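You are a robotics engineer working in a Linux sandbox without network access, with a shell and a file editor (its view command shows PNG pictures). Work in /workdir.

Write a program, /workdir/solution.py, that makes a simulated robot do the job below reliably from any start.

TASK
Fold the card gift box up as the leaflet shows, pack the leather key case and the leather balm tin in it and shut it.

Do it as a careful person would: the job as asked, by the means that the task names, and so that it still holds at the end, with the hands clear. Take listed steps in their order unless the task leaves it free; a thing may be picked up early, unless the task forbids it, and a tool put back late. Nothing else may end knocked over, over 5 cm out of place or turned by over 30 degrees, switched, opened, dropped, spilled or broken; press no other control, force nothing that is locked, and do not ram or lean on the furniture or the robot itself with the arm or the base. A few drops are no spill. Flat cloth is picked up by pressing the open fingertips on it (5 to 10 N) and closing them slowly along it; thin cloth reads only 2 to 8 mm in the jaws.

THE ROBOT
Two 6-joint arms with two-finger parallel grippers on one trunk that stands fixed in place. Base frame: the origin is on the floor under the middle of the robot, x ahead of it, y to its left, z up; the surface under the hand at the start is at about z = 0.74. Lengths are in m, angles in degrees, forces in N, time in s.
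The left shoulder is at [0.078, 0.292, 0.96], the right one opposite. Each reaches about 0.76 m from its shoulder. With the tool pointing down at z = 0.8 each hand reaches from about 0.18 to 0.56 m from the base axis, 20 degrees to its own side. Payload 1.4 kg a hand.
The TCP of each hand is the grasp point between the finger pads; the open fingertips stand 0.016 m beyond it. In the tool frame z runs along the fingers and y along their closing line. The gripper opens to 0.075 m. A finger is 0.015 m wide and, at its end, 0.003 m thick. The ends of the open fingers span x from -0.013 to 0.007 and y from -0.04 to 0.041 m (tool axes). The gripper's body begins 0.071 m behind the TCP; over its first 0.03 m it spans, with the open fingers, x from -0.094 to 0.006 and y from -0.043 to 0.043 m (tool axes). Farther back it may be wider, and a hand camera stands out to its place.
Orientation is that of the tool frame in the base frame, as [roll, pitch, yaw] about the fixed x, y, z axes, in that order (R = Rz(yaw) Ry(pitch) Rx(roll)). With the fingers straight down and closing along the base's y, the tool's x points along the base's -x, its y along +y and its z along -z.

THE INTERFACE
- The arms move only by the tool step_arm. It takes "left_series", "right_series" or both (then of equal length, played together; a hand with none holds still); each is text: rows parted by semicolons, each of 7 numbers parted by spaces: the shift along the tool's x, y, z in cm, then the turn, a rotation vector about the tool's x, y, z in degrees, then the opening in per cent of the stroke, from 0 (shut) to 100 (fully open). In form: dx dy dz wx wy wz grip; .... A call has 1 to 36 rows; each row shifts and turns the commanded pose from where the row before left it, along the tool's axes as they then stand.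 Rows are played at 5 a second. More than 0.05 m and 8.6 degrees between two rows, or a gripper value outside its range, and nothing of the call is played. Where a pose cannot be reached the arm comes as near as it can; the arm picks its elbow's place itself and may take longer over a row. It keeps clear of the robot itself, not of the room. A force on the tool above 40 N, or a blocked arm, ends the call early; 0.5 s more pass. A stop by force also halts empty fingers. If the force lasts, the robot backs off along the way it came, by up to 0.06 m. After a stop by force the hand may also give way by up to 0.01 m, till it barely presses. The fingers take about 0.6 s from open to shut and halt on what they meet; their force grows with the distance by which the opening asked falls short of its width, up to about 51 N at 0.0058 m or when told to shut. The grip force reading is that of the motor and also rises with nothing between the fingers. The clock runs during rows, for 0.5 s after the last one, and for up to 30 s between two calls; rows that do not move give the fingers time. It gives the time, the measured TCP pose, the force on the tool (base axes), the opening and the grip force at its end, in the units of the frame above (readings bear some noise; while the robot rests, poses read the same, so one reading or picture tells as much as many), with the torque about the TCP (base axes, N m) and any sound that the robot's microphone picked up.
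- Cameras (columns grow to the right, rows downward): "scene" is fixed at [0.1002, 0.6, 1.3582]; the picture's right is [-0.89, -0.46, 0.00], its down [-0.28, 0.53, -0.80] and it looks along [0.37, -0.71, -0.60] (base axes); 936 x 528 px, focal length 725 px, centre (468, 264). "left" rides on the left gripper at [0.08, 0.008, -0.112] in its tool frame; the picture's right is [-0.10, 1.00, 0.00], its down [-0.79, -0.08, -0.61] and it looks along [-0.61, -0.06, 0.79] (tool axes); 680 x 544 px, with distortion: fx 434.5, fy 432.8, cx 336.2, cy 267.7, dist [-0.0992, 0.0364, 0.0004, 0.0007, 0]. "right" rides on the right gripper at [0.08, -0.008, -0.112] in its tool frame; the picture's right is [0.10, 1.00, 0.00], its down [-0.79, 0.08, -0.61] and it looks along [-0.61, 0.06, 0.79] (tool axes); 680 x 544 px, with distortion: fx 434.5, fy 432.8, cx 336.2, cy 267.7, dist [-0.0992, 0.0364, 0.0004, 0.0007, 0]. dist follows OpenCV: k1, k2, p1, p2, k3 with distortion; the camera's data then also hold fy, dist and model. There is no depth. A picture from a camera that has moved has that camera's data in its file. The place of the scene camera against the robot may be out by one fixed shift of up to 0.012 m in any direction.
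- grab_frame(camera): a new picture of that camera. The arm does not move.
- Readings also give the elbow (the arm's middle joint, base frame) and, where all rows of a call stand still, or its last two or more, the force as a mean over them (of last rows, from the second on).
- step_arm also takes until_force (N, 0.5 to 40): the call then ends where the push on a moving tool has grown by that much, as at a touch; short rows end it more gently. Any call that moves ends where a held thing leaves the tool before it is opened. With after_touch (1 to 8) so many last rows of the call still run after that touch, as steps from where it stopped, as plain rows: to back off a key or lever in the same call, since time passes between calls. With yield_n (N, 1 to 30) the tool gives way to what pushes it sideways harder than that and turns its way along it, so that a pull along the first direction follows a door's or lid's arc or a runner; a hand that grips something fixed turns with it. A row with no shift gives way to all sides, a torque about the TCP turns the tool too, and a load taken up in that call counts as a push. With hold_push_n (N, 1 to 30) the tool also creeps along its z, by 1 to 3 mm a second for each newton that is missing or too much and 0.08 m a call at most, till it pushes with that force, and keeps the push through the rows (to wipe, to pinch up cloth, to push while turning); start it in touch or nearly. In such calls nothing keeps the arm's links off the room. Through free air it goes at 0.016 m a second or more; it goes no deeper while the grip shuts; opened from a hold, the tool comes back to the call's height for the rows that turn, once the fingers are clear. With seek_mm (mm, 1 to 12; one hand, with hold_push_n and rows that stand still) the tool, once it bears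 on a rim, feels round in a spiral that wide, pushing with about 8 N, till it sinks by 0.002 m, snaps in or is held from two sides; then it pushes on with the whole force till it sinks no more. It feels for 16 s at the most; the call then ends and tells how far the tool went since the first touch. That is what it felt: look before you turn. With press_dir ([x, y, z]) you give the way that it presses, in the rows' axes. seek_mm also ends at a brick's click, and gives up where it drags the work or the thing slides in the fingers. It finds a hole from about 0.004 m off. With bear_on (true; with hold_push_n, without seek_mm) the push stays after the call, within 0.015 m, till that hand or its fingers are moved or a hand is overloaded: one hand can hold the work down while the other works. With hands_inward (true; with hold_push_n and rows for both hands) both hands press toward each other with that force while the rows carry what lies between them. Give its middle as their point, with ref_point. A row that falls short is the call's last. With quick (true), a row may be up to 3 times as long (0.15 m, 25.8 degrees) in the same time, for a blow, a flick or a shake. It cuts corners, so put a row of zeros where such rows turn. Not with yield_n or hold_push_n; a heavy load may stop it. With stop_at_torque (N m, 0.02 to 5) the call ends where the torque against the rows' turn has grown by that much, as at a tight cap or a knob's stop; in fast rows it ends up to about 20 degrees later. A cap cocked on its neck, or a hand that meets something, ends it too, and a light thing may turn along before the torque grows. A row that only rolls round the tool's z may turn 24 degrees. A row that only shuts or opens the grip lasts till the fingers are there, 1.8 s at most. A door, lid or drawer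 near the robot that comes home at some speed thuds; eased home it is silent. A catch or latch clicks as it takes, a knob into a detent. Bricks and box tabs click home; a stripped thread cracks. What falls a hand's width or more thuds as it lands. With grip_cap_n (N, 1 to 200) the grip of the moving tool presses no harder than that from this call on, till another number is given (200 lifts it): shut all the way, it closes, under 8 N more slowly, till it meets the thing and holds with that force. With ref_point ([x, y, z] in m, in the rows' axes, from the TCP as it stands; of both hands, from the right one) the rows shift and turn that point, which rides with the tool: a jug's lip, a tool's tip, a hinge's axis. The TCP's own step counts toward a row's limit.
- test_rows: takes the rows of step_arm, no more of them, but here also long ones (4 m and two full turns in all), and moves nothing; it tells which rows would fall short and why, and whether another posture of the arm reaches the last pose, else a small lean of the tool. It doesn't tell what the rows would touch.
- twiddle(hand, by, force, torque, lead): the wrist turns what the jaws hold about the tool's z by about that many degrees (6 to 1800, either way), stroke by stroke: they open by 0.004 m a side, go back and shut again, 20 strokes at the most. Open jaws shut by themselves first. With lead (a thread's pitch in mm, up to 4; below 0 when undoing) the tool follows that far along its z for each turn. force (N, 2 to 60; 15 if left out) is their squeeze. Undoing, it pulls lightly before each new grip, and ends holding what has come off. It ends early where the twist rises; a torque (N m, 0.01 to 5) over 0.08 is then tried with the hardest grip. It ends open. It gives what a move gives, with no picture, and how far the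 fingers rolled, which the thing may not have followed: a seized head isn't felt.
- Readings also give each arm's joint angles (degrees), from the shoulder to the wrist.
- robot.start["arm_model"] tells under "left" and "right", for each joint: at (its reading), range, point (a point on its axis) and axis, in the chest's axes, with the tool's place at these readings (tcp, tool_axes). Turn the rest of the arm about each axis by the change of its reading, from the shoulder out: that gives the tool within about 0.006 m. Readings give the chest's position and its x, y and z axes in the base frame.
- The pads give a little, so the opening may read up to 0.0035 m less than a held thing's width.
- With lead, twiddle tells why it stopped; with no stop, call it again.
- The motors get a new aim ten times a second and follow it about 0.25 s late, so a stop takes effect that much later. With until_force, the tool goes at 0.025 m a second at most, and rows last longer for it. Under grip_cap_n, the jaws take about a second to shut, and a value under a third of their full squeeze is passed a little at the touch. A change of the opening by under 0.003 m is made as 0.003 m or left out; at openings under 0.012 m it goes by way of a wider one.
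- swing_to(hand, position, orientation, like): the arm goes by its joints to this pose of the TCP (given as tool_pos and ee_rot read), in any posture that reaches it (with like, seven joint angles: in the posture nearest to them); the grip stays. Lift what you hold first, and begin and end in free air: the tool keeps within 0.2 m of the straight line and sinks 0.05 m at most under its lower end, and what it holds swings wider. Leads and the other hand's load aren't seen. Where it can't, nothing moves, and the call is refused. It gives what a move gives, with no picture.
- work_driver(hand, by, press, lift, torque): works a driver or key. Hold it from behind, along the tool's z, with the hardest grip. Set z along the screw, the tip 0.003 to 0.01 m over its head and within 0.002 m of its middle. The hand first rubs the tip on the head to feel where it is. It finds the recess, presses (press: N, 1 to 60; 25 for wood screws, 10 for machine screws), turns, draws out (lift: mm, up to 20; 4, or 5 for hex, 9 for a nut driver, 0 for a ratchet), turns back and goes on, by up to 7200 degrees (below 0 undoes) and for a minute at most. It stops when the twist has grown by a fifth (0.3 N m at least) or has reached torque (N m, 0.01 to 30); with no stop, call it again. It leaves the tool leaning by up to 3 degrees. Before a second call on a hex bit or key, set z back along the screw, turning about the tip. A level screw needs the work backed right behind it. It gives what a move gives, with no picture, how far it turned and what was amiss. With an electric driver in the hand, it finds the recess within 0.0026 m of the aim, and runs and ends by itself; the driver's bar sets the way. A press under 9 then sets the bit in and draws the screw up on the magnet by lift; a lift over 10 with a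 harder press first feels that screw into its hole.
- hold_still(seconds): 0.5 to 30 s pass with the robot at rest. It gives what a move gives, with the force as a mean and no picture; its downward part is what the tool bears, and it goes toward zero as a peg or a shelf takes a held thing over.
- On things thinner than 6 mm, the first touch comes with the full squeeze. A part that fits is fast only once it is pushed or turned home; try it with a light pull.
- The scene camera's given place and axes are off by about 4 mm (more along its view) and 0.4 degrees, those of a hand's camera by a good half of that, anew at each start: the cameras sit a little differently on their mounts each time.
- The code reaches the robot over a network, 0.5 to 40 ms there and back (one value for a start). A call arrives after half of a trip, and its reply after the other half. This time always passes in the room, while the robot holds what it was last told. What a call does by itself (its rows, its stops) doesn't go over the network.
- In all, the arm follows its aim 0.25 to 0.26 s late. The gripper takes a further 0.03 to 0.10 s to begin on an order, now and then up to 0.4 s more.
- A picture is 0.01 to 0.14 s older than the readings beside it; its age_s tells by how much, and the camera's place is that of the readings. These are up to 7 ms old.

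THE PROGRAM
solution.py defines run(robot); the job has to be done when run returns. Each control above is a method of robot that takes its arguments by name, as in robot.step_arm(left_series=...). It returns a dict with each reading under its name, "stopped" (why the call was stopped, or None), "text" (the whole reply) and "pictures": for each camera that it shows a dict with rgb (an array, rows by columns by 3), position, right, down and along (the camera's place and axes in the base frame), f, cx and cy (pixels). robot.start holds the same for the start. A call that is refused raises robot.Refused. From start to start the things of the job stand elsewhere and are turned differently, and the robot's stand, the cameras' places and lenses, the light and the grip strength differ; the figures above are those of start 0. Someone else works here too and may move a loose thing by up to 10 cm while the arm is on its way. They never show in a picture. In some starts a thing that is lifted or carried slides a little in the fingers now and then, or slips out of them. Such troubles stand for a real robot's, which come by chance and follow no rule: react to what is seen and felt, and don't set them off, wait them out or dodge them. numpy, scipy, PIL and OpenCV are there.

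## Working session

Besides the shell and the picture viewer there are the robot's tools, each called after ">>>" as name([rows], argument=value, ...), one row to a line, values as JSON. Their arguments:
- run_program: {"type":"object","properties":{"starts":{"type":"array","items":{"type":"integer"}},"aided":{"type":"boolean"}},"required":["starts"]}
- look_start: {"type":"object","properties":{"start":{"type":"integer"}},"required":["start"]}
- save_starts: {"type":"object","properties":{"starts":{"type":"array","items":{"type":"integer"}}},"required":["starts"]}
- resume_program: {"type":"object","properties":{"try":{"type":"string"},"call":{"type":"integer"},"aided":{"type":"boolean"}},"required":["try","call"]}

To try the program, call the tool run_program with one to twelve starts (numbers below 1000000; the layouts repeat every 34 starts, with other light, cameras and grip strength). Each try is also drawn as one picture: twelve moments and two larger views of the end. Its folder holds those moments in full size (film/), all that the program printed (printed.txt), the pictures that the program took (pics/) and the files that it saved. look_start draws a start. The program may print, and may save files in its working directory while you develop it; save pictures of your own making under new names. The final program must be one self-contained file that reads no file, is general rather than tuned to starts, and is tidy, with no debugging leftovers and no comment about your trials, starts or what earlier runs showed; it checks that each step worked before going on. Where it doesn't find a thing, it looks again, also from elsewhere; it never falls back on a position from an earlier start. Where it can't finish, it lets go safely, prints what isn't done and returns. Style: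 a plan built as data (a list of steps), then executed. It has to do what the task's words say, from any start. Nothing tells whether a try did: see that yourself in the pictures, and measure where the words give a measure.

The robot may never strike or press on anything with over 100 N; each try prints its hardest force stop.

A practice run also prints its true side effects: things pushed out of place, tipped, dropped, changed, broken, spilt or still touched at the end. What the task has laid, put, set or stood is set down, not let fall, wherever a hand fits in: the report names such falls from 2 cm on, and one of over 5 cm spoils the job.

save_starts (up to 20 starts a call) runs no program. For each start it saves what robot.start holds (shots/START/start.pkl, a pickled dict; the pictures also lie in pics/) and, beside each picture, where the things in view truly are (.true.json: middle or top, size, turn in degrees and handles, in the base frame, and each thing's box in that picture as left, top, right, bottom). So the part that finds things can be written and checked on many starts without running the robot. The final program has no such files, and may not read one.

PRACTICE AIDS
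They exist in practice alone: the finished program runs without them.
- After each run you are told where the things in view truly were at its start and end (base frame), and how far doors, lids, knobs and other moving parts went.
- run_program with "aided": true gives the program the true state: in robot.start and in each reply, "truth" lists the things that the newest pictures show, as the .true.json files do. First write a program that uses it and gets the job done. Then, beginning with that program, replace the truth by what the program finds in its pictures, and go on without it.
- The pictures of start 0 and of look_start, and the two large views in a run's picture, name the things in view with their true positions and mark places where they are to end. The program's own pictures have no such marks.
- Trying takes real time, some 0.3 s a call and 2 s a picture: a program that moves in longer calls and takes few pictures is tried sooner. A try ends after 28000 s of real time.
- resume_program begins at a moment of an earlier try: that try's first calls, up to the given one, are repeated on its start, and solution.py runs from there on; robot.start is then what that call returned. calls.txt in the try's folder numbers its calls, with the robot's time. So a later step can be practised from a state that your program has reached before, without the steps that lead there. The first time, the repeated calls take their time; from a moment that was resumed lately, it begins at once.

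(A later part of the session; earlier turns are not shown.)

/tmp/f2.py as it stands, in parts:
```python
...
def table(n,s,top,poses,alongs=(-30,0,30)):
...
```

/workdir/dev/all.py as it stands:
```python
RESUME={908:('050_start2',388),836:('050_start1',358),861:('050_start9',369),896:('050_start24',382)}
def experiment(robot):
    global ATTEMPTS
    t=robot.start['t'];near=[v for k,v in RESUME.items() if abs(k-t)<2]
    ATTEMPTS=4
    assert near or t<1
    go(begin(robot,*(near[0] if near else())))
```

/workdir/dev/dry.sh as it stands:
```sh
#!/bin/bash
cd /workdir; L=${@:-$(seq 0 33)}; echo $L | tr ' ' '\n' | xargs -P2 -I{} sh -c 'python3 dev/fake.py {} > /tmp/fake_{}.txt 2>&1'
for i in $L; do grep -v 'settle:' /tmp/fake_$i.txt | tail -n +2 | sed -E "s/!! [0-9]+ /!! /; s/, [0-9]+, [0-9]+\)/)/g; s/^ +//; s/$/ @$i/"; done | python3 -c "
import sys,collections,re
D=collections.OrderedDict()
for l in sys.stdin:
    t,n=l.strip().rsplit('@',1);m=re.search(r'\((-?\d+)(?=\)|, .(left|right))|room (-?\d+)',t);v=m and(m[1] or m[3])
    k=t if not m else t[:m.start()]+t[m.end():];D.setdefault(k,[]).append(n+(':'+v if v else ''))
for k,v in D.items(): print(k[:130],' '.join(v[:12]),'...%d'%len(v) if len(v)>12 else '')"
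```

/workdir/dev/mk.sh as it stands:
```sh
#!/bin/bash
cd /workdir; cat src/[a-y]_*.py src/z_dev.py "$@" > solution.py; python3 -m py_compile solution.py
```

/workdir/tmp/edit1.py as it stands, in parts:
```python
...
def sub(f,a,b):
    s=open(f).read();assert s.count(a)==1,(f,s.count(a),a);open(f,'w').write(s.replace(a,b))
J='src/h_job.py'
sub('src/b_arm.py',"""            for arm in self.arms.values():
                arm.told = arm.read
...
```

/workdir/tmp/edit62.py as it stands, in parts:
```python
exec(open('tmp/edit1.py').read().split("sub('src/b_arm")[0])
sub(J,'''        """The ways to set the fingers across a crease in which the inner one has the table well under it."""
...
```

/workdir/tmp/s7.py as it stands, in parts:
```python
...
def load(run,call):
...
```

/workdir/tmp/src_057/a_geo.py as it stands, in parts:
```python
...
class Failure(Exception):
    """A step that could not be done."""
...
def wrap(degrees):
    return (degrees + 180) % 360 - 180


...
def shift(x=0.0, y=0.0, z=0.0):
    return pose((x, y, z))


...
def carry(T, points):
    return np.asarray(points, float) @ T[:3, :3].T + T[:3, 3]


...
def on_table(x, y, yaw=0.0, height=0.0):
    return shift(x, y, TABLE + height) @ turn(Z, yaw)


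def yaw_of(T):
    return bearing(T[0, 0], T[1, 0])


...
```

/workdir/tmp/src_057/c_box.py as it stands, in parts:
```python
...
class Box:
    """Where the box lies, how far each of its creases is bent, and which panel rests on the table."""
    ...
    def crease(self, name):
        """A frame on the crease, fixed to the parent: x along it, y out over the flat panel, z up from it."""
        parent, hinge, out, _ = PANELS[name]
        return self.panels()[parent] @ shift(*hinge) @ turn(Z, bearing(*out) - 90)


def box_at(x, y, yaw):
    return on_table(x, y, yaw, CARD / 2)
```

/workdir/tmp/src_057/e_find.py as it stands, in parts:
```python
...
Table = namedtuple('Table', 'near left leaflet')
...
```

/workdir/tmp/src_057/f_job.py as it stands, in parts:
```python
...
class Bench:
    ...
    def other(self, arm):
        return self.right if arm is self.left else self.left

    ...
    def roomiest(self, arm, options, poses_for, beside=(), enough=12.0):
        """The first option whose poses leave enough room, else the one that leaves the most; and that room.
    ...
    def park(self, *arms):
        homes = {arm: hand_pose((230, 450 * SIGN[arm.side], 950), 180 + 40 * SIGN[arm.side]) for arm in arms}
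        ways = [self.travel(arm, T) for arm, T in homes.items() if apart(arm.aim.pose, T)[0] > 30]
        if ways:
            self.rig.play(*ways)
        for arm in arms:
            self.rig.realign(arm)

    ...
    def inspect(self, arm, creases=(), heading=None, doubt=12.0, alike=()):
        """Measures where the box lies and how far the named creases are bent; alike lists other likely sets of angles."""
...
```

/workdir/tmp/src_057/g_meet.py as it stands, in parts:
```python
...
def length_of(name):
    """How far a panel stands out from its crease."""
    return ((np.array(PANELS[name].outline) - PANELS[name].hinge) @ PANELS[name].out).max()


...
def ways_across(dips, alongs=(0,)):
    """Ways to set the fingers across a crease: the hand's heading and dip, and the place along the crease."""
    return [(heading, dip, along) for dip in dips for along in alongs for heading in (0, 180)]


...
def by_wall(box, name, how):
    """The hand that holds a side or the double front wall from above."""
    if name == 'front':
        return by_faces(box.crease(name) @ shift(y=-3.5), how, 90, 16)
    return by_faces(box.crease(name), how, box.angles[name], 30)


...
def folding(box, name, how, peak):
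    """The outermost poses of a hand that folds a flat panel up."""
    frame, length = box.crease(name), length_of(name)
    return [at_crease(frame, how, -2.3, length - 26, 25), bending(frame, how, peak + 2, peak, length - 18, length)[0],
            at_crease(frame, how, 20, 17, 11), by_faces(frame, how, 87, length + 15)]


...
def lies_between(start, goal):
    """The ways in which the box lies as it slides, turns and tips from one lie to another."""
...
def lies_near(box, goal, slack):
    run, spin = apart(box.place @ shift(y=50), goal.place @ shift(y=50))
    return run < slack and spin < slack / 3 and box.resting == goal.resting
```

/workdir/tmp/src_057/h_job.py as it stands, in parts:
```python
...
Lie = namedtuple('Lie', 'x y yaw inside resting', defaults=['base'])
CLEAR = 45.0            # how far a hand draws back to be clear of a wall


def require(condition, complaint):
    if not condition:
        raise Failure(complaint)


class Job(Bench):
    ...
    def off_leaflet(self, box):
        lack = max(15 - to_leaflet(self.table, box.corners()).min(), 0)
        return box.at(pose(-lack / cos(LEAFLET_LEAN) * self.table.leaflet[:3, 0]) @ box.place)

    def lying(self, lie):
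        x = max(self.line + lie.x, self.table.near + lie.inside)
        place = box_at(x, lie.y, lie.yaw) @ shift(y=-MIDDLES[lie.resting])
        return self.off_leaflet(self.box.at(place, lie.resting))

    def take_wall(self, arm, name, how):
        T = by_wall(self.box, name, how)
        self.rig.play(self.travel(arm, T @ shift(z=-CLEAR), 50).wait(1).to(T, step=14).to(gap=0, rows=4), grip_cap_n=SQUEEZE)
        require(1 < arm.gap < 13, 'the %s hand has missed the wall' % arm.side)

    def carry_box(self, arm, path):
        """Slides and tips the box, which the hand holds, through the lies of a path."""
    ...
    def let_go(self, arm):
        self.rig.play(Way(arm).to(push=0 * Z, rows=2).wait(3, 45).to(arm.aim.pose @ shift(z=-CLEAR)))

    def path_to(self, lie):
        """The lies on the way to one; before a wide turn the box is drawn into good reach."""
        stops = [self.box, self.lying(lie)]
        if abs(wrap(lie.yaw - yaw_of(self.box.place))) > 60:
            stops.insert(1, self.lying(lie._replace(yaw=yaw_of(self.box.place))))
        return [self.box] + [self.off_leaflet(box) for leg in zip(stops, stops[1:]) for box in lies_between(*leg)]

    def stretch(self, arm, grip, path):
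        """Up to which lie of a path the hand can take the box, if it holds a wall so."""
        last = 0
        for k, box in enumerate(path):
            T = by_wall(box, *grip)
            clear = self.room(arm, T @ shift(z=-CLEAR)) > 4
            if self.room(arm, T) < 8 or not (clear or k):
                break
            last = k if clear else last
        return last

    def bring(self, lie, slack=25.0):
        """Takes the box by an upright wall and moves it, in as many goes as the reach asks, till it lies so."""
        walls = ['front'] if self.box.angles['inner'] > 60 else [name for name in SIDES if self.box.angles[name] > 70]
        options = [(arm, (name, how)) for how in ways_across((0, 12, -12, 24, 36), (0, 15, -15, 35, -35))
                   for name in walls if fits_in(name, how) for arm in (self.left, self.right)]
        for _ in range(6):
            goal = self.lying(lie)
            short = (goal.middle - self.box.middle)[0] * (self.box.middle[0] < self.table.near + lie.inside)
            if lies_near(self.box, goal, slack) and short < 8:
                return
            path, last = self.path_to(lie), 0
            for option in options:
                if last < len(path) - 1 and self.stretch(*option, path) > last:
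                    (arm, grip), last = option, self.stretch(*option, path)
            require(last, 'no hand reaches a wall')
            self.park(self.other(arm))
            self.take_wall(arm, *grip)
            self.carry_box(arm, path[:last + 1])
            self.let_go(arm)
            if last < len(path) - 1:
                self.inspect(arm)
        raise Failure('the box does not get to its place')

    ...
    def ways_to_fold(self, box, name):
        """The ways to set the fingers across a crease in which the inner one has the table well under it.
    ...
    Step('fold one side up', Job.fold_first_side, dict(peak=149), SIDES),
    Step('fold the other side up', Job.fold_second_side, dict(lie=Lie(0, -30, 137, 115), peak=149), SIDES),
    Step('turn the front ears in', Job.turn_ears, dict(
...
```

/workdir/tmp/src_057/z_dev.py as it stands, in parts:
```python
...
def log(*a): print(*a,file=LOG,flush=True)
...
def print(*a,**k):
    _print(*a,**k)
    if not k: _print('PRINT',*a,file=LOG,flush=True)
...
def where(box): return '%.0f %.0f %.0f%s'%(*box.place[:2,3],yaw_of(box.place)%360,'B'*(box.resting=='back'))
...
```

```bash
cd /workdir; cat dev/fake.py | cut -c1-260; grep -h "calibrated" runs/05[3-7]_start*/log.txt | grep -v "lens \[0. 0. 0.\] \[0" | wc -l; for d in runs/05[3-7]_start*; do n=${d##*start}; echo "$((n%34)) $(grep calibrated $d/log.txt | tail -1 | sed -E 's/.*(table \[[^]]*\]).*(line [0-9]+).*(gauge \[[^]]*\]).*/\1 \2 \3/')"; done | sort -n | uniq
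```

```text
"""Dry run of solution.py with a kinematic stand-in for the robot: finds crashes and unreachable plans."""
import sys,os,pickle,numpy as np,time
SEED=int(os.environ.get('SEED',0));N=int(sys.argv[1]);os.makedirs('/tmp/fake/%d'%N,exist_ok=True);os.chdir('/tmp/fake/%d'%N)
G={};exec(compile(open('/workdir/solution.py').read(),'solution.py','exec'),G);globals().update({k:v for k,v in G.items() if k[0]!='_'})
from scipy.spatial.transform import Rotation as Rot
D=pickle.load(open('/workdir/tmp/lay.pkl','rb'))[N]
class Fake:
    class Refused(Exception): pass
    def __init__(s,n):
        s.start=pickle.load(open(f'/workdir/shots/{n}/start.pkl','rb'));s.T={k:read_pose(s.start,k)@shift(z=-15) for k in('left','right')};s.g=dict(left=75,right=75);s.t=0;s.text=''
    def reply(s):
        r=dict(text=s.text,stopped=None,t=s.t);s.text=''
        for k,T in s.T.items(): r.update({k+'_tool_pos':T[:3,3]/1000,k+'_ee_rot':Rot.from_matrix(T[:3,:3]).as_euler('xyz',degrees=True),k+'_ft_force':[0,0,0],k+'_finger_gap':s.g[k]/1000,k+'_grip_force':0,k+'_joint angles':[0]*7})
        return r
    def step_arm(s,**k):
        J=G['JOB'];f=sys._getframe();names=[]
        while f: names.append(f.f_code.co_name);f=f.f_back
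        for side in s.T:
            if side+'_series' in k:
                rows=k[side+'_series'].split(';');assert len(rows)<=36
                s.g[side]=max(float(rows[-1].split()[6])*.75,50 if 'take' in names else 8.6 if 'draw_down' in names else 60 if 'prise' in names else 2.5);a=J.rig.arms[side];s.T[side]=link_poses(side,a.goal)[-1]@shift(z=-15)
        if 'draw_down' in names and len(rows)>18: s.text='click, click'
        s.t+=len(rows)*.2+.5;return s.reply()
    def hold_still(s,seconds): s.t+=seconds;return s.reply()
RN=np.random.default_rng(SEED*77+N)
def _look(self,arm,boxes,*a):
    self.box=boxes[-1] if len(boxes)>1 and boxes[-1].resting==boxes[0].resting else self.box
    if SEED: self.box=self.box.at(pose([*RN.normal(size=2)*4,0])@turn(Z,RN.normal()*1.5,self.box.middle)@self.box.place)
    return True
Dev.look=_look
def survey(self):
    self.view=lambda arm:None;self.overview();del self.view
    n,l,lx,ly,lyaw=D['table'];self.table=Table(n,max(l,430),on_table(lx,ly,lyaw));self.box=Box(box_at(*D['box']));self.things={k:on_table(*v) for k,v in D['things'].items()}
    if SEED:
        r=np.random.default_rng(SEED*100+N)
        for a in(self.left,self.right):
            a.flaws=r.normal(size=15)*FLAW_SPREAD*np.r_[[.8]*12,.6,.6,.6];a.aim=a.aim._replace(pose=a.pose_at(a.goal))
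        G_=shift(*r.normal(size=2)*8);self.table=Table(n+G_[0,3]+r.normal()*4,max(l,430),G_@on_table(lx+r.normal()*4,ly+r.normal()*6,lyaw+r.normal()*1.2));self.box=self.box.at(G_@self.box.place@turn(Z,r.normal()*1.5));self.things={k:G_@v for k,v in self.things
    if os.environ.get('MOVE'):
        for _ in range(60):
            a=r.uniform(0,360);b=self.box.at(pose(r.uniform(60,100)*np.array([cos(a),sin(a),0]))@self.box.place)
            if to_leaflet(self.table,b.corners()).min()>3 and b.place[0,3]>n+50 and all(beyond_blank(*carry(inv(b.place),v[:3,3])[None,None,:2].transpose(2,0,1)).min()>35 for v in self.things.values()): self.box=b;break
    if len(sys.argv)>3:
        for arm in(self.right,self.left):
            self.park(self.other(arm))
            for i,T in enumerate(self.survey_poses(arm)): self.rig.play((Way(arm).swing(T) if i else self.travel(arm,T,75)).wait(2))
PLAN[0]=PLAN[0]._replace(act=survey)
def find(self,name,height=0): self.hover(self.left,self.things[name][:3,3]);return self.things[name]
Dev.find=find;G['ATTEMPTS']=1;G['_print']=lambda *a,**k: k and __builtins__.print(*a,**k)
def checked(self,*ways,**o):
    J=G['JOB'];n=max(len(w.aims) for w in ways);worst=(99,);near=(99,);jump=0
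    for i in range(n):
        P={a.side:a.aim for a in self.arms.values()};P.update({w.arm.side:w.aims[min(i,len(w.aims)-1)] for w in ways if w.aims})
        for w in ways:
            worst=min(worst,(round(J.room(w.arm,P[w.arm.side].pose,P[w.arm.side].gap)),w.arm.side,i,n))
        if norm((P['left'].pose-P['right'].pose)[:3,3])<350: near=min(near,(round(between_arms(P['left'].pose,P['right'].pose)),i,n))
    if worst[0]<1 or near[0]<0:
        f=sys._getframe(1);log('   !!',self.robot.calls,'%s:%d<%s'%(f.f_code.co_name,f.f_lineno-f.f_code.co_firstlineno,f.f_back.f_code.co_name),worst if worst[0]<1 else '',near if near[0]<0 else '')
    return G['_play'](self,*ways,**o)
Rig.play=checked
G['run'](Fake(N))
L=open('log.txt').read().split('\n');step=''
if len(sys.argv)>2 and sys.argv[2]=='v': __builtins__.print('\n'.join(L))
else:
    out=[]
    for l in L:
        if l.startswith('STEP'): step=l[5:].split(' call')[0];t=l.split('t=')[1].split()[0]
        elif l and not l.startswith('   TEXT') and l!='DONE' and not('chose' in l and float(l.split()[-1])>=int(os.environ.get('ROOM',6))): out.append('   [%s] %s'%(step,l.strip()))
    __builtins__.print('\n'.join(['%d t=%s'%(N,t)]+out))
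60
0 table [192 548 624 -68 -8] line 400 gauge [8 -1]
0 table [192 552 620 -72 -8] line 400 gauge [7 0]
1 table [236 544 620 -192 -8] line 400 gauge [3 -4]
2 table [296 544 700 -192 2] line 400 gauge [7 -4]
3 table [180 596 584 -132 2] line 400 gauge [-2 -2]
4 table [336 492 728 -260 14] line 400 gauge [10 -5]
4 table [336 492 728 -260 14] line 400 gauge [9 -6]
4 table [336 492 728 -264 14] line 400 gauge [9 -6]
4 table [336 492 728 -268 14] line 400 gauge [9 -6]
5 table [280 444 664 -204 4] line 400 gauge [1 -3]
6 table [324 448 748 -252 8] line 400 gauge [1 2]
6 table [328 448 748 -248 8] line 400 gauge [3 2]
6 table [328 448 748 -256 8] line 400 gauge [2 2]
6 table [328 448 752 -256 8] line 400 gauge [3 2]
7 table [176 596 604 -60 18] line 363 gauge [-6 -1]
7 table [176 596 604 -64 18] line 363 gauge [-6 -2]
8 table [236 596 616 -80 4] line 400 gauge [3 -4]
8 table [236 596 616 -80 4] line 400 gauge [3 -5]
9 table [272 600 672 -60 -2] line 400 gauge [-8 1]
10 table [324 640 740 -60 -14] line 400 gauge [0 -6]
10 table [324 644 740 -56 -14] line 400 gauge [0 -5]
11 table [240 644 680 4 -14] line 400 gauge [7 -2]
12 table [280 648 684 -4 2] line 400 gauge [-1 0]
12 table [284 648 684 -4 2] line 400 gauge [-1 -1]
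13 table [280 600 680 -160 4] line 400 gauge [-1 -1]
14 table [224 544 596 -180 2] line 400 gauge [-8 -4]
14 table [224 544 600 -184 2] line 400 gauge [-7 -5]
15 table [236 540 632 -32 12] line 400 gauge [2 -4]
16 table [180 600 580 -56 4] line 390 gauge [-3 -2]
16 table [180 600 580 -60 4] line 390 gauge [-5 -2]
17 table [292 604 668 -16 2] line 400 gauge [10 2]
17 table [292 604 672 -16 2] line 400 gauge [10 2]
18 table [292 592 724 -24 14] line 400 gauge [8 -3]
18 table [292 592 724 -24 14] line 400 gauge [9 -4]
19 table [280 496 676 -92 4] line 400 gauge [2 -1]
20 table [184 448 564 -248 2] line 381 gauge [-4 -5]
21 table [236 552 648 -72 -8] line 400 gauge [-1 -4]
22 table [280 444 680 -276 -6] line 400 gauge [1 -2]
23 table [180 648 624 -92 20] line 375 gauge [-4 1]
24 table [324 440 724 -260 -10] line 400 gauge [0 -5]
24 table [324 440 724 -264 -10] line 400 gauge [0 -4]
25 table [332 544 752 -112 16] line 400 gauge [3 -3]
25 table [332 544 752 -112 16] line 400 gauge [4 -3]
26 table [324 496 712 -180 -6] line 400 gauge [-4 3]
26 table [324 500 712 -180 -6] line 400 gauge [-3 4]
27 table [384 600 804 -120 -10] line 400 gauge [10 -1]
27 table [384 600 804 -124 -10] line 400 gauge [10 -2]
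28 table [232 496 640 -152 -10] line 400 gauge [-2 -2]
28 table [232 496 640 -152 -10] line 400 gauge [-3 -2]
29 table [276 496 672 -236 -2] line 400 gauge [-4 -1]
30 table [220 440 608 -272 0] line 400 gauge [-12 -5]
30 table [224 444 608 -272 0] line 400 gauge [-10 -3]
31 table [324 440 764 -164 -14] line 400 gauge [-2 -7]
31 table [328 440 768 -160 -16] line 400 gauge [-1 -6]
32 table [176 592 604 -108 8] line 399 gauge [-7 -5]
32 table [176 596 604 -104 8] line 399 gauge [-7 -5]
33 table [332 548 708 -4 10] line 400 gauge [7 -1]
33 table [336 548 712 -12 10] line 400 gauge [8 -1]
```

```bash
cd /workdir; cat src/[a-y]_*.py > tmp/final_try.py; cat > tmp/lie2.py <<'EOF'
import pickle,sys
exec(open('tmp/final_try.py').read())
class R:
    start=pickle.load(open('shots/0/start.pkl','rb'))
J=Job(R)
for near,lx,ly,lyaw in ((236,620,-192,-8),(292,668,-16,2),(336,728,-260,14),(324,740,-60,-14),(384,804,-120,-10)):
    J.table=Table(near,500,on_table(lx,ly,lyaw))
    print('near',near)
    for inside in (115,130):
      for yaw in (137,128,120):
        for y in (-30,-80):
          out=[]
          for done,name in (('side-','side+'),('side+','side-')):
            J.box=Box(box_at(400,0,180),{done:88})
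            b=J.lying(Lie(0,y,yaw,inside));fr=b.crease(name)
            ways=J.ways_to_fold(b,name)
            how,room=J.roomiest(J.right,ways,lambda how:folding(b,name,how,149),enough=18)
            o=carry(fr,(how[2],length_of(name)+10,0))[0]-near
            out.append('%s %s room %.0f out %.0f'%(name,how,room,o))
          print('  ',inside,yaw,y,'x=%.0f'%b.place[0,3],' | '.join(out))
EOF
python3 tmp/lie2.py
```

```text
near 236
   115 137 -30 x=400 side+ (180, 10, 0) room 27 out 56 | side- (0, 10, 0) room 29 out 272
   115 137 -80 x=400 side+ (180, 10, 0) room 29 out 56 | side- (0, 10, 0) room 29 out 272
   115 128 -30 x=400 side+ (180, 10, 0) room 29 out 73 | side- (0, 10, 0) room 29 out 255
   115 128 -80 x=400 side+ (180, 10, 0) room 29 out 73 | side- (0, 10, 0) room 29 out 255
   115 120 -30 x=400 side+ (180, 10, 0) room 29 out 90 | side- (0, 10, 0) room 28 out 238
   115 120 -80 x=400 side+ (180, 10, 0) room 29 out 90 | side- (0, 10, 0) room 29 out 238
   130 137 -30 x=400 side+ (180, 10, 0) room 27 out 56 | side- (0, 10, 0) room 29 out 272
   130 137 -80 x=400 side+ (180, 10, 0) room 29 out 56 | side- (0, 10, 0) room 29 out 272
   130 128 -30 x=400 side+ (180, 10, 0) room 29 out 73 | side- (0, 10, 0) room 29 out 255
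   130 128 -80 x=400 side+ (180, 10, 0) room 29 out 73 | side- (0, 10, 0) room 29 out 255
   130 120 -30 x=400 side+ (180, 10, 0) room 29 out 90 | side- (0, 10, 0) room 28 out 238
   130 120 -80 x=400 side+ (180, 10, 0) room 29 out 90 | side- (0, 10, 0) room 29 out 238
near 292
   115 137 -30 x=407 side+ (180, 20, 25) room 25 out 24 | side- (0, 10, 0) room 29 out 223
   115 137 -80 x=407 side+ (180, 20, 25) room 25 out 24 | side- (0, 10, 0) room 29 out 223
   115 128 -30 x=407 side+ (180, 10, 0) room 29 out 24 | side- (0, 10, 0) room 29 out 206
   115 128 -80 x=407 side+ (180, 10, 0) room 29 out 24 | side- (0, 10, 0) room 29 out 206
   115 120 -30 x=407 side+ (180, 10, 0) room 29 out 41 | side- (0, 10, 0) room 25 out 189
   115 120 -80 x=407 side+ (180, 10, 0) room 29 out 41 | side- (0, 10, 0) room 29 out 189
   130 137 -30 x=422 side+ (180, 20, 0) room 25 out 22 | side- (0, 10, 0) room 29 out 238
   130 137 -80 x=422 side+ (180, 20, 0) room 25 out 22 | side- (0, 10, 0) room 29 out 238
   130 128 -30 x=422 side+ (180, 10, 0) room 29 out 39 | side- (0, 10, 0) room 29 out 221
   130 128 -80 x=422 side+ (180, 10, 0) room 29 out 39 | side- (0, 10, 0) room 29 out 221
   130 120 -30 x=422 side+ (180, 10, 0) room 29 out 56 | side- (0, 10, 0) room 20 out 204
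   130 120 -80 x=422 side+ (180, 10, 0) room 29 out 56 | side- (0, 10, 0) room 29 out 204
near 336
   115 137 -30 x=451 side+ (180, 20, 0) room 25 out 7 | side- (0, 10, 25) room 27 out 206
   115 137 -80 x=451 side+ (180, 20, 0) room 25 out 7 | side- (0, 10, 0) room 22 out 223
   115 128 -30 x=451 side+ (180, 20, 0) room 25 out 24 | side- (0, 10, 0) room 22 out 206
   115 128 -80 x=451 side+ (180, 20, 0) room 25 out 24 | side- (0, 10, 0) room 29 out 206
   115 120 -30 x=451 side+ (180, 10, 0) room 20 out 41 | side- (0, 10, 25) room 26 out 167
   115 120 -80 x=451 side+ (180, 10, 0) room 29 out 41 | side- (0, 10, 0) room 29 out 189
   130 137 -30 x=466 side+ (180, 20, -25) room 25 out 5 | side- (0, 20, 0) room 25 out 238
   130 137 -80 x=466 side+ (180, 20, -25) room 25 out 5 | side- (0, 10, 25) room 27 out 221
   130 128 -30 x=466 side+ (180, 20, 0) room 25 out 39 | side- (0, 10, 25) room 29 out 201
   130 128 -80 x=466 side+ (180, 10, -25) room 21 out 19 | side- (0, 10, 0) room 24 out 221
   130 120 -30 x=466 side+ (180, 10, -25) room 29 out 34 | side- (0, 10, 25) room 20 out 182
   130 120 -80 x=466 side+ (180, 10, 0) room 28 out 56 | side- (0, 10, 0) room 29 out 204
near 324
   115 137 -30 x=439 side+ (180, 20, 25) room 21 out 24 | side- (0, 10, 0) room 18 out 223
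   115 137 -80 x=439 side+ (180, 20, 25) room 25 out 24 | side- (0, 10, 0) room 29 out 223
   115 128 -30 x=439 side+ (180, 10, 0) room 22 out 24 | side- (0, 10, 0) room 29 out 206
   115 128 -80 x=439 side+ (180, 10, 0) room 26 out 24 | side- (0, 10, 0) room 29 out 206
   115 120 -30 x=439 side+ (180, 10, 0) room 27 out 41 | side- (0, 10, 25) room 29 out 167
   115 120 -80 x=439 side+ (180, 10, 0) room 29 out 41 | side- (0, 10, 0) room 29 out 189
   130 137 -30 x=454 side+ (180, 20, 0) room 25 out 22 | side- (0, 10, 25) room 25 out 221
   130 137 -80 x=454 side+ (180, 20, 0) room 25 out 22 | side- (0, 10, 0) room 20 out 238
   130 128 -30 x=454 side+ (180, 10, -25) room 28 out 19 | side- (0, 10, 0) room 20 out 221
   130 128 -80 x=454 side+ (180, 10, -25) room 29 out 19 | side- (0, 10, 0) room 29 out 221
   130 120 -30 x=454 side+ (180, 10, 0) room 19 out 56 | side- (0, 10, 25) room 25 out 182
   130 120 -80 x=454 side+ (180, 10, 0) room 29 out 56 | side- (0, 10, 0) room 29 out 204
near 384
   115 137 -30 x=499 side+ (180, 30, 0) room 18 out 7 | side- (0, 20, 25) room 23 out 206
   115 137 -80 x=499 side+ (180, 30, 25) room 18 out 24 | side- (0, 20, 25) room 25 out 206
   115 128 -30 x=499 side+ (180, 20, -25) room 25 out 4 | side- (0, 20, 0) room 21 out 206
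   115 128 -80 x=499 side+ (180, 20, 0) room 19 out 24 | side- (0, 20, 0) room 25 out 206
   115 120 -30 x=499 side+ (180, 20, 0) room 25 out 41 | side- (0, 20, 0) room 25 out 189
   115 120 -80 x=499 side+ (180, 10, -25) room 19 out 19 | side- (0, 10, 25) room 29 out 167
   130 137 -30 x=514 side+ (180, 30, 0) room 18 out 22 | side- (0, 30, 0) room 18 out 238
   130 137 -80 x=514 side+ (180, 30, 0) room 18 out 22 | side- (0, 20, 25) room 20 out 221
   130 128 -30 x=514 side+ (180, 20, -25) room 22 out 19 | side- (0, 20, 25) room 25 out 201
   130 128 -80 x=514 side+ (180, 20, -25) room 22 out 19 | side- (0, 20, 0) room 20 out 221
   130 120 -30 x=514 side+ (180, 20, 0) room 20 out 56 | side- (0, 20, 0) room 22 out 204
   130 120 -80 x=514 side+ (180, 20, 0) room 25 out 56 | side- (0, 20, 0) room 25 out 204
```

```bash
cd /workdir; for s in 057_start112 057_start134 056_start67; do echo == $s; python3 dev/brief.py $s "pack the key" "pack the balm" | cut -c1-170 | grep -v "relieve\|back_off" | head -24; cat runs/$s/printed.txt | cut -c1-250; done; grep -c "pack:.*" runs/05[3-7]_*/log.txt | head -0; grep -l "Trying to pack" runs/05[3-7]_*/log.txt; grep -h "Trying to" runs/05[3-7]_*/printed.txt | sed -E 's/row [0-9]+/row N/' | cut -c1-150 | sort | uniq -c | sort -rn
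```

```text
== 057_start112
== 057_start112
STEP pack the key case call 366 t=942 09:44:12
 368 find key case 0.72 [482 372] -2 err [-3 3] -1 z750
 chose pack:13 L ((180, 0, 0), 270) room 23
 369 take:2 L[-72 -348 37] a[0 0 2] F[7 2 1] g74.5/0 | 409 23 180 
 373 take:4 L[-71 -350 1] a[-2 1 2] F[-3 -1 0] g74.5/0 | 409 23 180 
 374 take:6 L[-71 -350 -1] a[-2 1 5] F[-2 0 0] g47.5/22 | 409 23 180 
 STOP 375 stopped in row 5 (left hand): the held thing left the tool
 375 pack:16 L[-75 -347 67] a[0 1 0] F[2 1 0] g23.8/0 | 409 23 180 
PRINT Trying to pack the key case: the robot stopped early (stopped in row 5 (left hand): the held thing left the tool)
 386 look L m0.000 s3894 407 25 180 | err [2 -2] 0.5 m0.000 
 386 look L m0.132 s3051 411 65 180B | err [-1 -42] 0.3 m0.000 
 388 find key case 0.75 [486 370] 2 err [-4 4] 1 z750
 chose pack:13 L ((180, 0, 0), 270) room 23
 389 take:2 L[-76 -348 38] a[0 2 1] F[0 0 1] g75.1/0 | 409 23 180 
 391 take:4 L[-74 -346 2] a[-3 -1 1] F[2 0 2] g75.1/0 | 409 23 180 
 392 take:6 L[-72 -346 0] a[-5 -1 4] F[0 0 0] g47.5/22 | 409 23 180 
 393 pack:16 L[-33 1 63] a[-1 0 5] F[4 -3 -1] g47.5/22 | 409 24 180 
 397 pack:19 L[-30 -1 4] a[-4 2 3] F[0 1 3] g47.5/22 | 409 24 180 
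 398 pack:21 L[-33 0 92] a[-2 1 0] F[3 -3 -1] g57.5/0 | 409 24 180 
 400 find key case 0.73 [440 18] 88 err [0 0] -1 z753
Trying to pack the key case: the robot stopped early (stopped in row 5 (left hand): the held thing left the tool; the commanded pose is now the measured one)
== 057_start134
== 057_start134
STEP pack the key case call 356 t=921 09:44:43
 358 find key case 0.74 [448 376] 2 err [-3 6] 1 z750
 chose pack:13 L ((180, 0, 0), 270) room 21
 359 take:2 L[-52 -357 37] a[0 1 2] F[2 1 1] g74.6/0 | 399 20 180 
 363 take:4 L[-50 -354 2] a[-1 -2 1] F[-1 0 1] g74.6/0 | 399 20 180 
 364 take:6 L[-48 -354 0] a[-3 -2 4] F[0 0 0] g47.7/21 | 399 20 180 
 STOP 365 stopped in row 5 (left hand): the held thing left the tool
 365 pack:16 L[-58 -341 68] a[0 1 0] F[0 -1 -1] g26.0/0 | 399 20 180 
PRINT Trying to pack the key case: the robot stopped early (stopped in row 5 (left hand): the held thing left the tool)
 376 look L m0.000 s4037 400 22 180 | err [-1 -2] -0.1 m0.000 
 376 look L m0.103 s3299 389 61 186B | err [9 -42] 5.9 m0.000 
 378 find key case 0.76 [450 374] 2 err [-5 5] -0 z750
 chose pack:13 L ((180, 0, 0), 270) room 21
 379 take:2 L[-52 -353 37] a[-2 -1 2] F[3 1 1] g74.8/0 | 399 20 180 
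 383 take:4 L[-53 -354 4] a[-1 0 0] F[0 0 1] g74.8/0 | 399 20 180 
 384 take:6 L[-52 -354 1] a[-2 0 3] F[-1 0 0] g47.7/22 | 399 20 180 
 385 pack:16 L[-36 1 65] a[-1 0 3] F[9 -7 -2] g47.7/22 | 399 20 180 
 389 pack:19 L[-35 -1 5] a[-2 2 2] F[4 -4 4] g47.7/22 | 399 20 181 
 390 pack:21 L[-38 0 92] a[1 1 -1] F[7 -5 -2] g57.8/0 | 399 20 181 
 392 find key case 0.69 [434 18] 88 err [0 3] -2 z753
Trying to pack the key case: the robot stopped early (stopped in row 5 (left hand): the held thing left the tool; the commanded pose is now the measured one)
== 056_start67
== 056_start67
STEP pack the key case call 348 t=919 08:55:54
 350 find key case 0.72 [488 372] 5 err [-3 3] -1 z750
 chose pack:13 L ((180, 10, 0), 270) room 32
 351 take:2 L[-75 -353 38] a[0 -1 1] F[-1 0 3] g74.7/0 | 412 19 180 
 354 take:4 L[-72 -353 0] a[-2 -1 4] F[7 1 1] g74.7/0 | 412 19 180 
 355 take:6 L[-73 -353 0] a[-2 -1 4] F[0 0 1] g47.4/24 | 412 19 180 
 STOP 356 stopped in row 5 (left hand): the held thing left the tool
 356 pack:16 L[-80 -336 67] a[0 1 0] F[2 0 0] g24.0/0 | 412 19 180 
PRINT Trying to pack the key case: the robot stopped early (stopped in row 5 (left hand): the held thing left the tool)
 367 look L m0.000 s3791 411 20 180 | err [1 -2] 0.2 m0.000 
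 367 look L m0.143 s2985 412 62 180B | err [0 -43] -0.1 m0.000 
 369 find key case 0.78 [490 370] -3 err [-3 3] -1 z750
 chose pack:13 L ((180, 10, 0), 270) room 32
 370 take:2 L[-75 -352 38] a[-1 0 1] F[6 1 2] g75.0/0 | 412 19 180 
 373 take:4 L[-75 -352 4] a[-1 1 0] F[0 0 0] g75.0/0 | 412 19 180 
 374 take:6 L[-75 -352 2] a[-1 0 2] F[-1 0 0] g47.4/24 | 412 19 180 
 375 pack:16 L[-33 2 68] a[-2 -1 1] F[-6 4 0] g47.4/24 | 412 18 180 
 379 pack:19 L[-33 -1 6] a[-2 2 2] F[0 1 2] g47.4/24 | 412 18 180 
 380 pack:21 L[-36 0 93] a[1 1 0] F[7 -4 -2] g57.6/0 | 412 18 180 
 382 find key case 0.70 [444 18] 92 err [-2 1] 1 z753
Trying to pack the key case: the robot stopped early (stopped in row 5 (left hand): the held thing left the tool; the commanded pose is now the measured one)
runs/055_start38/log.txt
runs/056_start67/log.txt
runs/056_start88/log.txt
runs/057_start112/log.txt
runs/057_start134/log.txt
     13 Trying to fold the other side up: the robot stopped early (stopped in row N (right hand): the force on the tool passed its limit at 40 N (the readings
      6 Trying to put the balm tin aside: the balm tin is not between the fingers
      5 Trying to fold one side up: the robot stopped early (stopped in row N (right hand): the arm was blocked (hand on something outside); the commanded pos
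      3 Trying to roll the front wall over the ears: the robot stopped early (stopped in row N (left hand): the force on the tool passed its limit at 40 N (th
      3 Trying to put the key case aside: the key case is not between the fingers
      3 Trying to pack the key case: the robot stopped early (stopped in row N (left hand): the held thing left the tool; the commanded pose is now the measur
      3 Trying to fold the other side up: the box does not show as it should
      3 Trying to fold the other side up: no hand reaches a wall
      3 Trying to fold one side up: there is no room to fold a side
      2 Trying to pack the balm tin: the balm tin is not between the fingers
      1 Trying to shut the box: the flap does not go in
      1 Trying to roll the front wall over the ears: the front wall has sprung open
      1 Trying to put the key case aside: the robot stopped early (stopped in row N (left hand): the held thing left the tool; the commanded pose is now the m
      1 Trying to put the key case aside: a finger has landed on the key case
      1 Trying to put the balm tin aside: a finger has landed on the balm tin
      1 Trying to fold the other side up: the side+ has not come up
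      1 Trying to fold the other side up: the right hand has missed the wall
      1 Trying to fold the near wing: the robot stopped early (stopped in row N (right hand): the force on the tool passed its limit at 40 N (the readings are
      1 Trying to fold the far wing: the wing- has not come up
      1 Trying to fold one side up: the side- has not come up
      1 Trying to fold one side up: the robot stopped early (stopped in row N (right hand): the force on the tool passed its limit at 40 N (the readings are f
      1 Trying to find the blank, the leaflet and the things: the blank does not show well
```

```bash
cd /workdir; grep -h "key case aside: the robot" runs/05[3-7]_*/printed.txt | cut -c1-200; sed -i 's/lie=Lie(0, -30, 137, 115)/lie=Lie(0, -55, 128, 118)/' src/h_job.py; grep -n "Lie(0, -55" src/h_job.py; dev/mk.sh dev/all.py; time dev/dry.sh; cat src/[a-y]_*.py | awk 'length>130' | wc -l; cat src/[a-y]_*.py | awk '{print length}' | sort -rn | head -5
```

```text
Trying to put the key case aside: the robot stopped early (stopped in row 6 (left hand): the held thing left the tool; the commanded pose is now the measured one)
754:    Step('fold the other side up', Job.fold_second_side, dict(lie=Lie(0, -55, 128, 118), peak=149), SIDES),
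[fold the other side up] PRINT Trying to fold the other side up: the box does not get to its place  24 24 24 24 26 26 26 26 
[fold the other side up] GAVE UP fold the other side up  24 26 
2
134
131
130
129
128
real	3m19.055s
user	6m22.242s
sys	0m1.504s
```

```bash
cd /workdir; python3 dev/fake.py 24 v | sed -n '/STEP fold one side/,$p' | cut -c1-170 | head -60
```

```text
STEP fold one side up call 21 t=61 09:57:41
   chose drag:3 R ((0, 0), -164, 0) room 23
   chose grip:1 R (0, 10, -25) room 19
   chose grip:1 R (0, 10, -25) room 19
   chose grip:1 R (0, 10, -25) room 19
STEP fold the other side up call 50 t=153 09:57:42
PRINT Trying to fold the other side up: the box does not get to its place
PRINT Trying to fold the other side up: the box does not get to its place
PRINT Trying to fold the other side up: the box does not get to its place
PRINT Trying to fold the other side up: the box does not get to its place
GAVE UP fold the other side up
```

```bash
cd /workdir; cat > tmp/dbg.py <<'EOF'
exec(open('dev/all.py').read())
_cb=Job.carry_box
def _cb2(self,arm,path):
    log('   carry',arm.side,len(path),where(path[0]),'->',where(path[-1]));_cb(self,arm,path)
Job.carry_box=_cb2
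_pt=Job.path_to
def _pt2(self,lie):
    p=_pt(self,lie);log('   path',len(p),where(p[0]),'->',where(p[-1]),'goal',where(self.lying(lie)),self.table.near);return p
Job.path_to=_pt2
EOF
dev/mk.sh tmp/dbg.py; python3 dev/fake.py 24 v | sed -n '/STEP fold the other/,$p' | cut -c1-170 | head -20
```

```text
Traceback (most recent call last):
  File "/workdir/dev/fake.py", line 4, in <module>
    G={};exec(compile(open('/workdir/solution.py').read(),'solution.py','exec'),G);globals().update({k:v for k,v in G.items() if k[0]!='_'})
         ~~~~^^^^^^^^^^^^^^^^^^^^^^^^^^^^^^^^^^^^^^^^^^^^^^^^^^^^^^^^^^^^^^^^^^^^^
  File "solution.py", line 2304, in <module>
    exec(open('dev/all.py').read())
         ~~~~^^^^^^^^^^^^^^
FileNotFoundError: [Errno 2] No such file or directory: 'dev/all.py'
```

```bash
cd /workdir; sed -i 1d tmp/dbg.py; dev/mk.sh dev/all.py tmp/dbg.py; python3 dev/fake.py 24 v | sed -n '/STEP fold the other/,$p' | cut -c1-170 | head -20
```

```text
STEP fold the other side up call 50 t=153 09:58:04
   path 26 432 -200 204 -> 458 -55 128 goal 458 -55 128 340.0
   carry right 5 432 -200 204 -> 444 -136 204
   path 22 444 -136 204 -> 458 -55 128 goal 458 -55 128 340.0
   carry left 9 444 -136 204 -> 459 -49 190
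   path 17 459 -49 190 -> 458 -55 128 goal 458 -55 128 340.0
   carry left 4 459 -49 190 -> 458 -55 190
   path 17 458 -55 190 -> 458 -55 128 goal 458 -55 128 340.0
   carry left 4 458 -55 190 -> 458 -55 190
   path 17 458 -55 190 -> 458 -55 128 goal 458 -55 128 340.0
   carry left 4 458 -55 190 -> 458 -55 190
   path 17 458 -55 190 -> 458 -55 128 goal 458 -55 128 340.0
   carry left 4 458 -55 190 -> 458 -55 190
PRINT Trying to fold the other side up: the box does not get to its place
   path 17 458 -55 190 -> 458 -55 128 goal 458 -55 128 340.0
   carry left 4 458 -55 190 -> 458 -55 190
   path 17 458 -55 190 -> 458 -55 128 goal 458 -55 128 340.0
   carry left 4 458 -55 190 -> 458 -55 190
   path 17 458 -55 190 -> 458 -55 128 goal 458 -55 128 340.0
   carry left 4 458 -55 190 -> 458 -55 190
```

```bash
cd /workdir; sed -i 's/lie=Lie(0, -55, 128, 118)/lie=Lie(0, -30, 128, 115)/' src/h_job.py; dev/mk.sh dev/all.py; for s in 0 1 2 3 4 5 6; do echo "seed $s"; SEED=$s dev/dry.sh 4 6 10 24 25 26 27 31 33; done
```

```text
seed 0
[fold the other side up] PRINT Trying to fold the other side up: no hand reaches a wall  24 24 24 24 
[fold the other side up] GAVE UP fold the other side up  24 26 
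[fold the other side up] PRINT Trying to fold the other side up: the box does not get to its place  26 26 26 26 
seed 1
[fold the other side up] PRINT Trying to fold the other side up: the box does not get to its place  26 
[fold the other side up] PRINT Trying to fold the other side up: no hand reaches a wall  26 26 26 33 
[fold the other side up] GAVE UP fold the other side up  26 
[shut the box] !! tuck_flap:25<shut  )  33:-1 
[shut the box] !! shut:18<carry_out  )  33:-2 
seed 2
seed 3
[shut the box] !! tuck_flap:25<shut  )  4:-1 
[shut the box] !! shut:18<carry_out  )  4:-1 
[fold the other side up] PRINT Trying to fold the other side up: the box does not get to its place  6 26 
[fold the other side up] PRINT Trying to fold the other side up: no hand reaches a wall  6 6 6 24 24 24 24 26 26 26 
[fold the other side up] GAVE UP fold the other side up  6 24 26 
[shut the box] !! shut:10<carry_out , 'right')  10:-2 
seed 4
[fold the other side up] PRINT Trying to fold the other side up: no hand reaches a wall  6 
[pack the key case] !! hover:7<find , 'left')  31:-1 
seed 5
[shut the box] !! shut:10<carry_out , 'right')  4:-1 
[shut the box] !! tuck_flap:25<shut  )  4:-1 31:-1 
[shut the box] !! shut:18<carry_out  )  4:-1 31:-1 
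[fold the other side up] PRINT Trying to fold the other side up: no hand reaches a wall  24 24 24 24 
[fold the other side up] GAVE UP fold the other side up  24 
[fold the near wing] chose grip:1 R None room -inf  26 
[fold the near wing] PRINT Trying to fold the near wing: the right hand cannot reach there  26 
seed 6
[fold the other side up] PRINT Trying to fold the other side up: no hand reaches a wall  24 24 24 33 33 33 
[fold the near wing] chose grip:1 R None room -inf  26 
[fold the near wing] PRINT Trying to fold the near wing: the right hand cannot reach there  26 
[shut the box] !! shut:10<carry_out , 'right')  26:0 
[shut the box] !! tuck_flap:25<shut  )  26:-1 
[shut the box] !! shut:18<carry_out  )  26:-1 
[fold the other side up] PRINT Trying to fold the other side up: the box does not get to its place  33 
[fold the other side up] GAVE UP fold the other side up  33 
```

```bash
cd /workdir; sed -i 's/lie=Lie(0, -30, 128, 115)/lie=Lie(0, -30, 137, 115)/' src/h_job.py; dev/mk.sh dev/all.py; for s in 0 1 2 3 4 5 6; do echo "seed $s"; SEED=$s dev/dry.sh 4 6 10 24 25 26 27 31 33; done
```

```text
seed 0
seed 1
[fold the other side up] PRINT Trying to fold the other side up: no hand reaches a wall  26 26 26 26 
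[fold the other side up] GAVE UP fold the other side up  26 
[shut the box] !! shut:10<carry_out , 'right')  33:-4 
[shut the box] !! tuck_flap:25<shut  )  33:-1 
[shut the box] !! shut:18<carry_out  )  33:-2 
seed 2
[fold the other side up] PRINT Trying to fold the other side up: no hand reaches a wall  6 6 6 6 
[fold the other side up] GAVE UP fold the other side up  6 
seed 3
[shut the box] !! tuck_flap:25<shut  )  4:-1 
[shut the box] !! shut:18<carry_out  )  4:-1 
[fold the other side up] PRINT Trying to fold the other side up: no hand reaches a wall  6 6 6 6 26 26 26 
[fold the other side up] GAVE UP fold the other side up  6 26 
[shut the box] !! shut:10<carry_out , 'right')  10:-2 
[fold the other side up] PRINT Trying to fold the other side up: the box does not get to its place  26 
seed 4
[fold the other side up] PRINT Trying to fold the other side up: no hand reaches a wall  6 24 
[pack the key case] !! hover:7<find , 'left')  31:-1 
seed 5
[shut the box] !! shut:10<carry_out , 'right')  4:-1 
[shut the box] !! tuck_flap:25<shut  )  4:-1 31:-1 
[shut the box] !! shut:18<carry_out  )  4:-1 31:-1 
[fold the other side up] PRINT Trying to fold the other side up: no hand reaches a wall  24 24 24 24 
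[fold the other side up] GAVE UP fold the other side up  24 
[fold the near wing] chose grip:1 R None room -inf  26 
[fold the near wing] PRINT Trying to fold the near wing: the right hand cannot reach there  26 
seed 6
[fold the other side up] PRINT Trying to fold the other side up: no hand reaches a wall  24 24 24 24 26 26 
[fold the other side up] GAVE UP fold the other side up  24 
[shut the box] !! shut:10<carry_out , 'right')  26:0 
[shut the box] !! tuck_flap:25<shut  )  26:-1 
[shut the box] !! shut:18<carry_out  )  26:-1 
```

```bash
cd /workdir; cat > tmp/edit58.py <<'EOF'
exec(open('tmp/edit1.py').read().split("sub('src/b_arm")[0])
sub(J,'''        """The lies on the way to one; before a wide turn the box is drawn into good reach."""
        stops = [self.box, self.lying(lie)]
        if abs(wrap(lie.yaw - yaw_of(self.box.place))) > 60:
            stops.insert(1, self.lying(lie._replace(yaw=yaw_of(self.box.place))))
        return [self.box] + [self.off_leaflet(box) for leg in zip(stops, stops[1:]) for box in lies_between(*leg)]

    def stretch(self, arm, grip, path):
        """Up to which lie of a path the hand can take the box, if it holds a wall so."""
        last = 0
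        for k, box in enumerate(path):
            T = by_wall(box, *grip)
            clear = self.room(arm, T @ shift(z=-CLEAR)) > 4
            if self.room(arm, T) < 8 or not (clear or k):
                break
            last = k if clear else last
        return last
''','''        """The lies on the way to one. The box is turned in good reach, and drawn there first if the turn is wide."""
        yaw, handy, stops = yaw_of(self.box.place), lie._replace(inside=min(lie.inside, TURNS_INSIDE)), [self.box]
        for stop, wider_than in ((handy._replace(yaw=yaw), 60), (handy, 15)):
            if abs(wrap(lie.yaw - yaw)) > wider_than and not any(
                    lies_near(self.lying(stop), box, 10) for box in (stops[-1], self.lying(lie))):
                stops.append(self.lying(stop))
        stops.append(self.lying(lie))
        return [self.box] + [self.off_leaflet(box) for leg in zip(stops, stops[1:]) for box in lies_between(*leg)]

    def stretch(self, arm, grip, path, enough):
        """Up to which lie of a path the hand can take the box with enough room, if it holds a wall so."""
        last = 0
        for k, box in enumerate(path):
            T = by_wall(box, *grip)
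            clear = self.room(arm, T @ shift(z=-CLEAR)) > enough / 2
            if self.room(arm, T) < enough or not (clear or k):
                break
            last = k if clear else last
        return last

    def longest_go(self, holds, path):
        """The hand and grip that take the box farthest along a path, and the lies that they take it through."""
        for enough in (8, 1):
            best, last = None, 0
            for hold in holds:
                reached = self.stretch(*hold, path, enough)
                if reached > last:
                    best, last = hold, reached
                if last == len(path) - 1:
                    break
            if best:
                return *best, path[:last + 1]
        raise Failure('no hand reaches a wall')
''')
sub(J,'''        options = [(arm, (name, how)) for how in ways_across((0, 12, -12, 24, 36), (0, 15, -15, 35, -35))
                   for name in walls if fits_in(name, how) for arm in (self.left, self.right)]
''','''        holds = [(arm, (name, how)) for how in ways_across((0, 12, -12, 24, 36), (0, 15, -15, 35, -35))
                 for name in walls if fits_in(name, how) for arm in (self.left, self.right)]
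''')
sub(J,'''            path, last = self.path_to(lie), 0
            for option in options:
                if last < len(path) - 1 and self.stretch(*option, path) > last:
                    (arm, grip), last = option, self.stretch(*option, path)
            require(last, 'no hand reaches a wall')
            self.park(self.other(arm))
            self.take_wall(arm, *grip)
            self.carry_box(arm, path[:last + 1])
            self.let_go(arm)
            if last < len(path) - 1:
                self.inspect(arm)
''','''            path = self.path_to(lie)
            arm, grip, go = self.longest_go(holds, path)
            self.park(self.other(arm))
            self.take_wall(arm, *grip)
            self.carry_box(arm, go)
            self.let_go(arm)
            if len(go) < len(path):
                self.inspect(arm)
''')
sub(J,'''CLEAR = 45.0            # how far a hand draws back to be clear of a wall
''','''CLEAR = 45.0            # how far a hand draws back to be clear of a wall
TURNS_INSIDE = 92.0     # how far from the table's edge the box need be while it is turned
''')
EOF
python3 tmp/edit58.py; dev/mk.sh dev/all.py; for s in 0 1 2 3 4 5 6; do echo "seed $s"; SEED=$s dev/dry.sh 4 6 10 24 25 26 27 31 33; done
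```

```text
seed 0
seed 1
[shut the box] !! tuck_flap:25<shut  )  26:-1 33:-1 
[shut the box] !! shut:18<carry_out  )  26:-1 33:-2 
[shut the box] !! shut:10<carry_out , 'right')  33:-4 
seed 2
seed 3
[shut the box] !! tuck_flap:25<shut  )  4:-1 26:-1 
[shut the box] !! shut:18<carry_out  )  4:-1 26:-1 
[press the front wall square] !! lock_front:5<carry_out , 'left')  6:0 
[pack the key case] !! hover:7<find , 'left')  6:-3 
[pack the balm tin] !! hover:7<find , 'left')  6:-4 
[shut the box] !! shut:10<carry_out , 'right')  10:-2 26:-2 
seed 4
[pack the key case] !! hover:7<find , 'left')  31:-1 
seed 5
[shut the box] !! shut:10<carry_out , 'right')  4:-1 
[shut the box] !! tuck_flap:25<shut  )  4:-1 31:-1 
[shut the box] !! shut:18<carry_out  )  4:-1 31:-1 
[fold the near wing] chose grip:1 R None room -inf  26 
[fold the near wing] PRINT Trying to fold the near wing: the right hand cannot reach there  26 
seed 6
[shut the box] !! tuck_flap:25<shut  )  26:-1 
[shut the box] !! shut:18<carry_out  )  26:-1 
```

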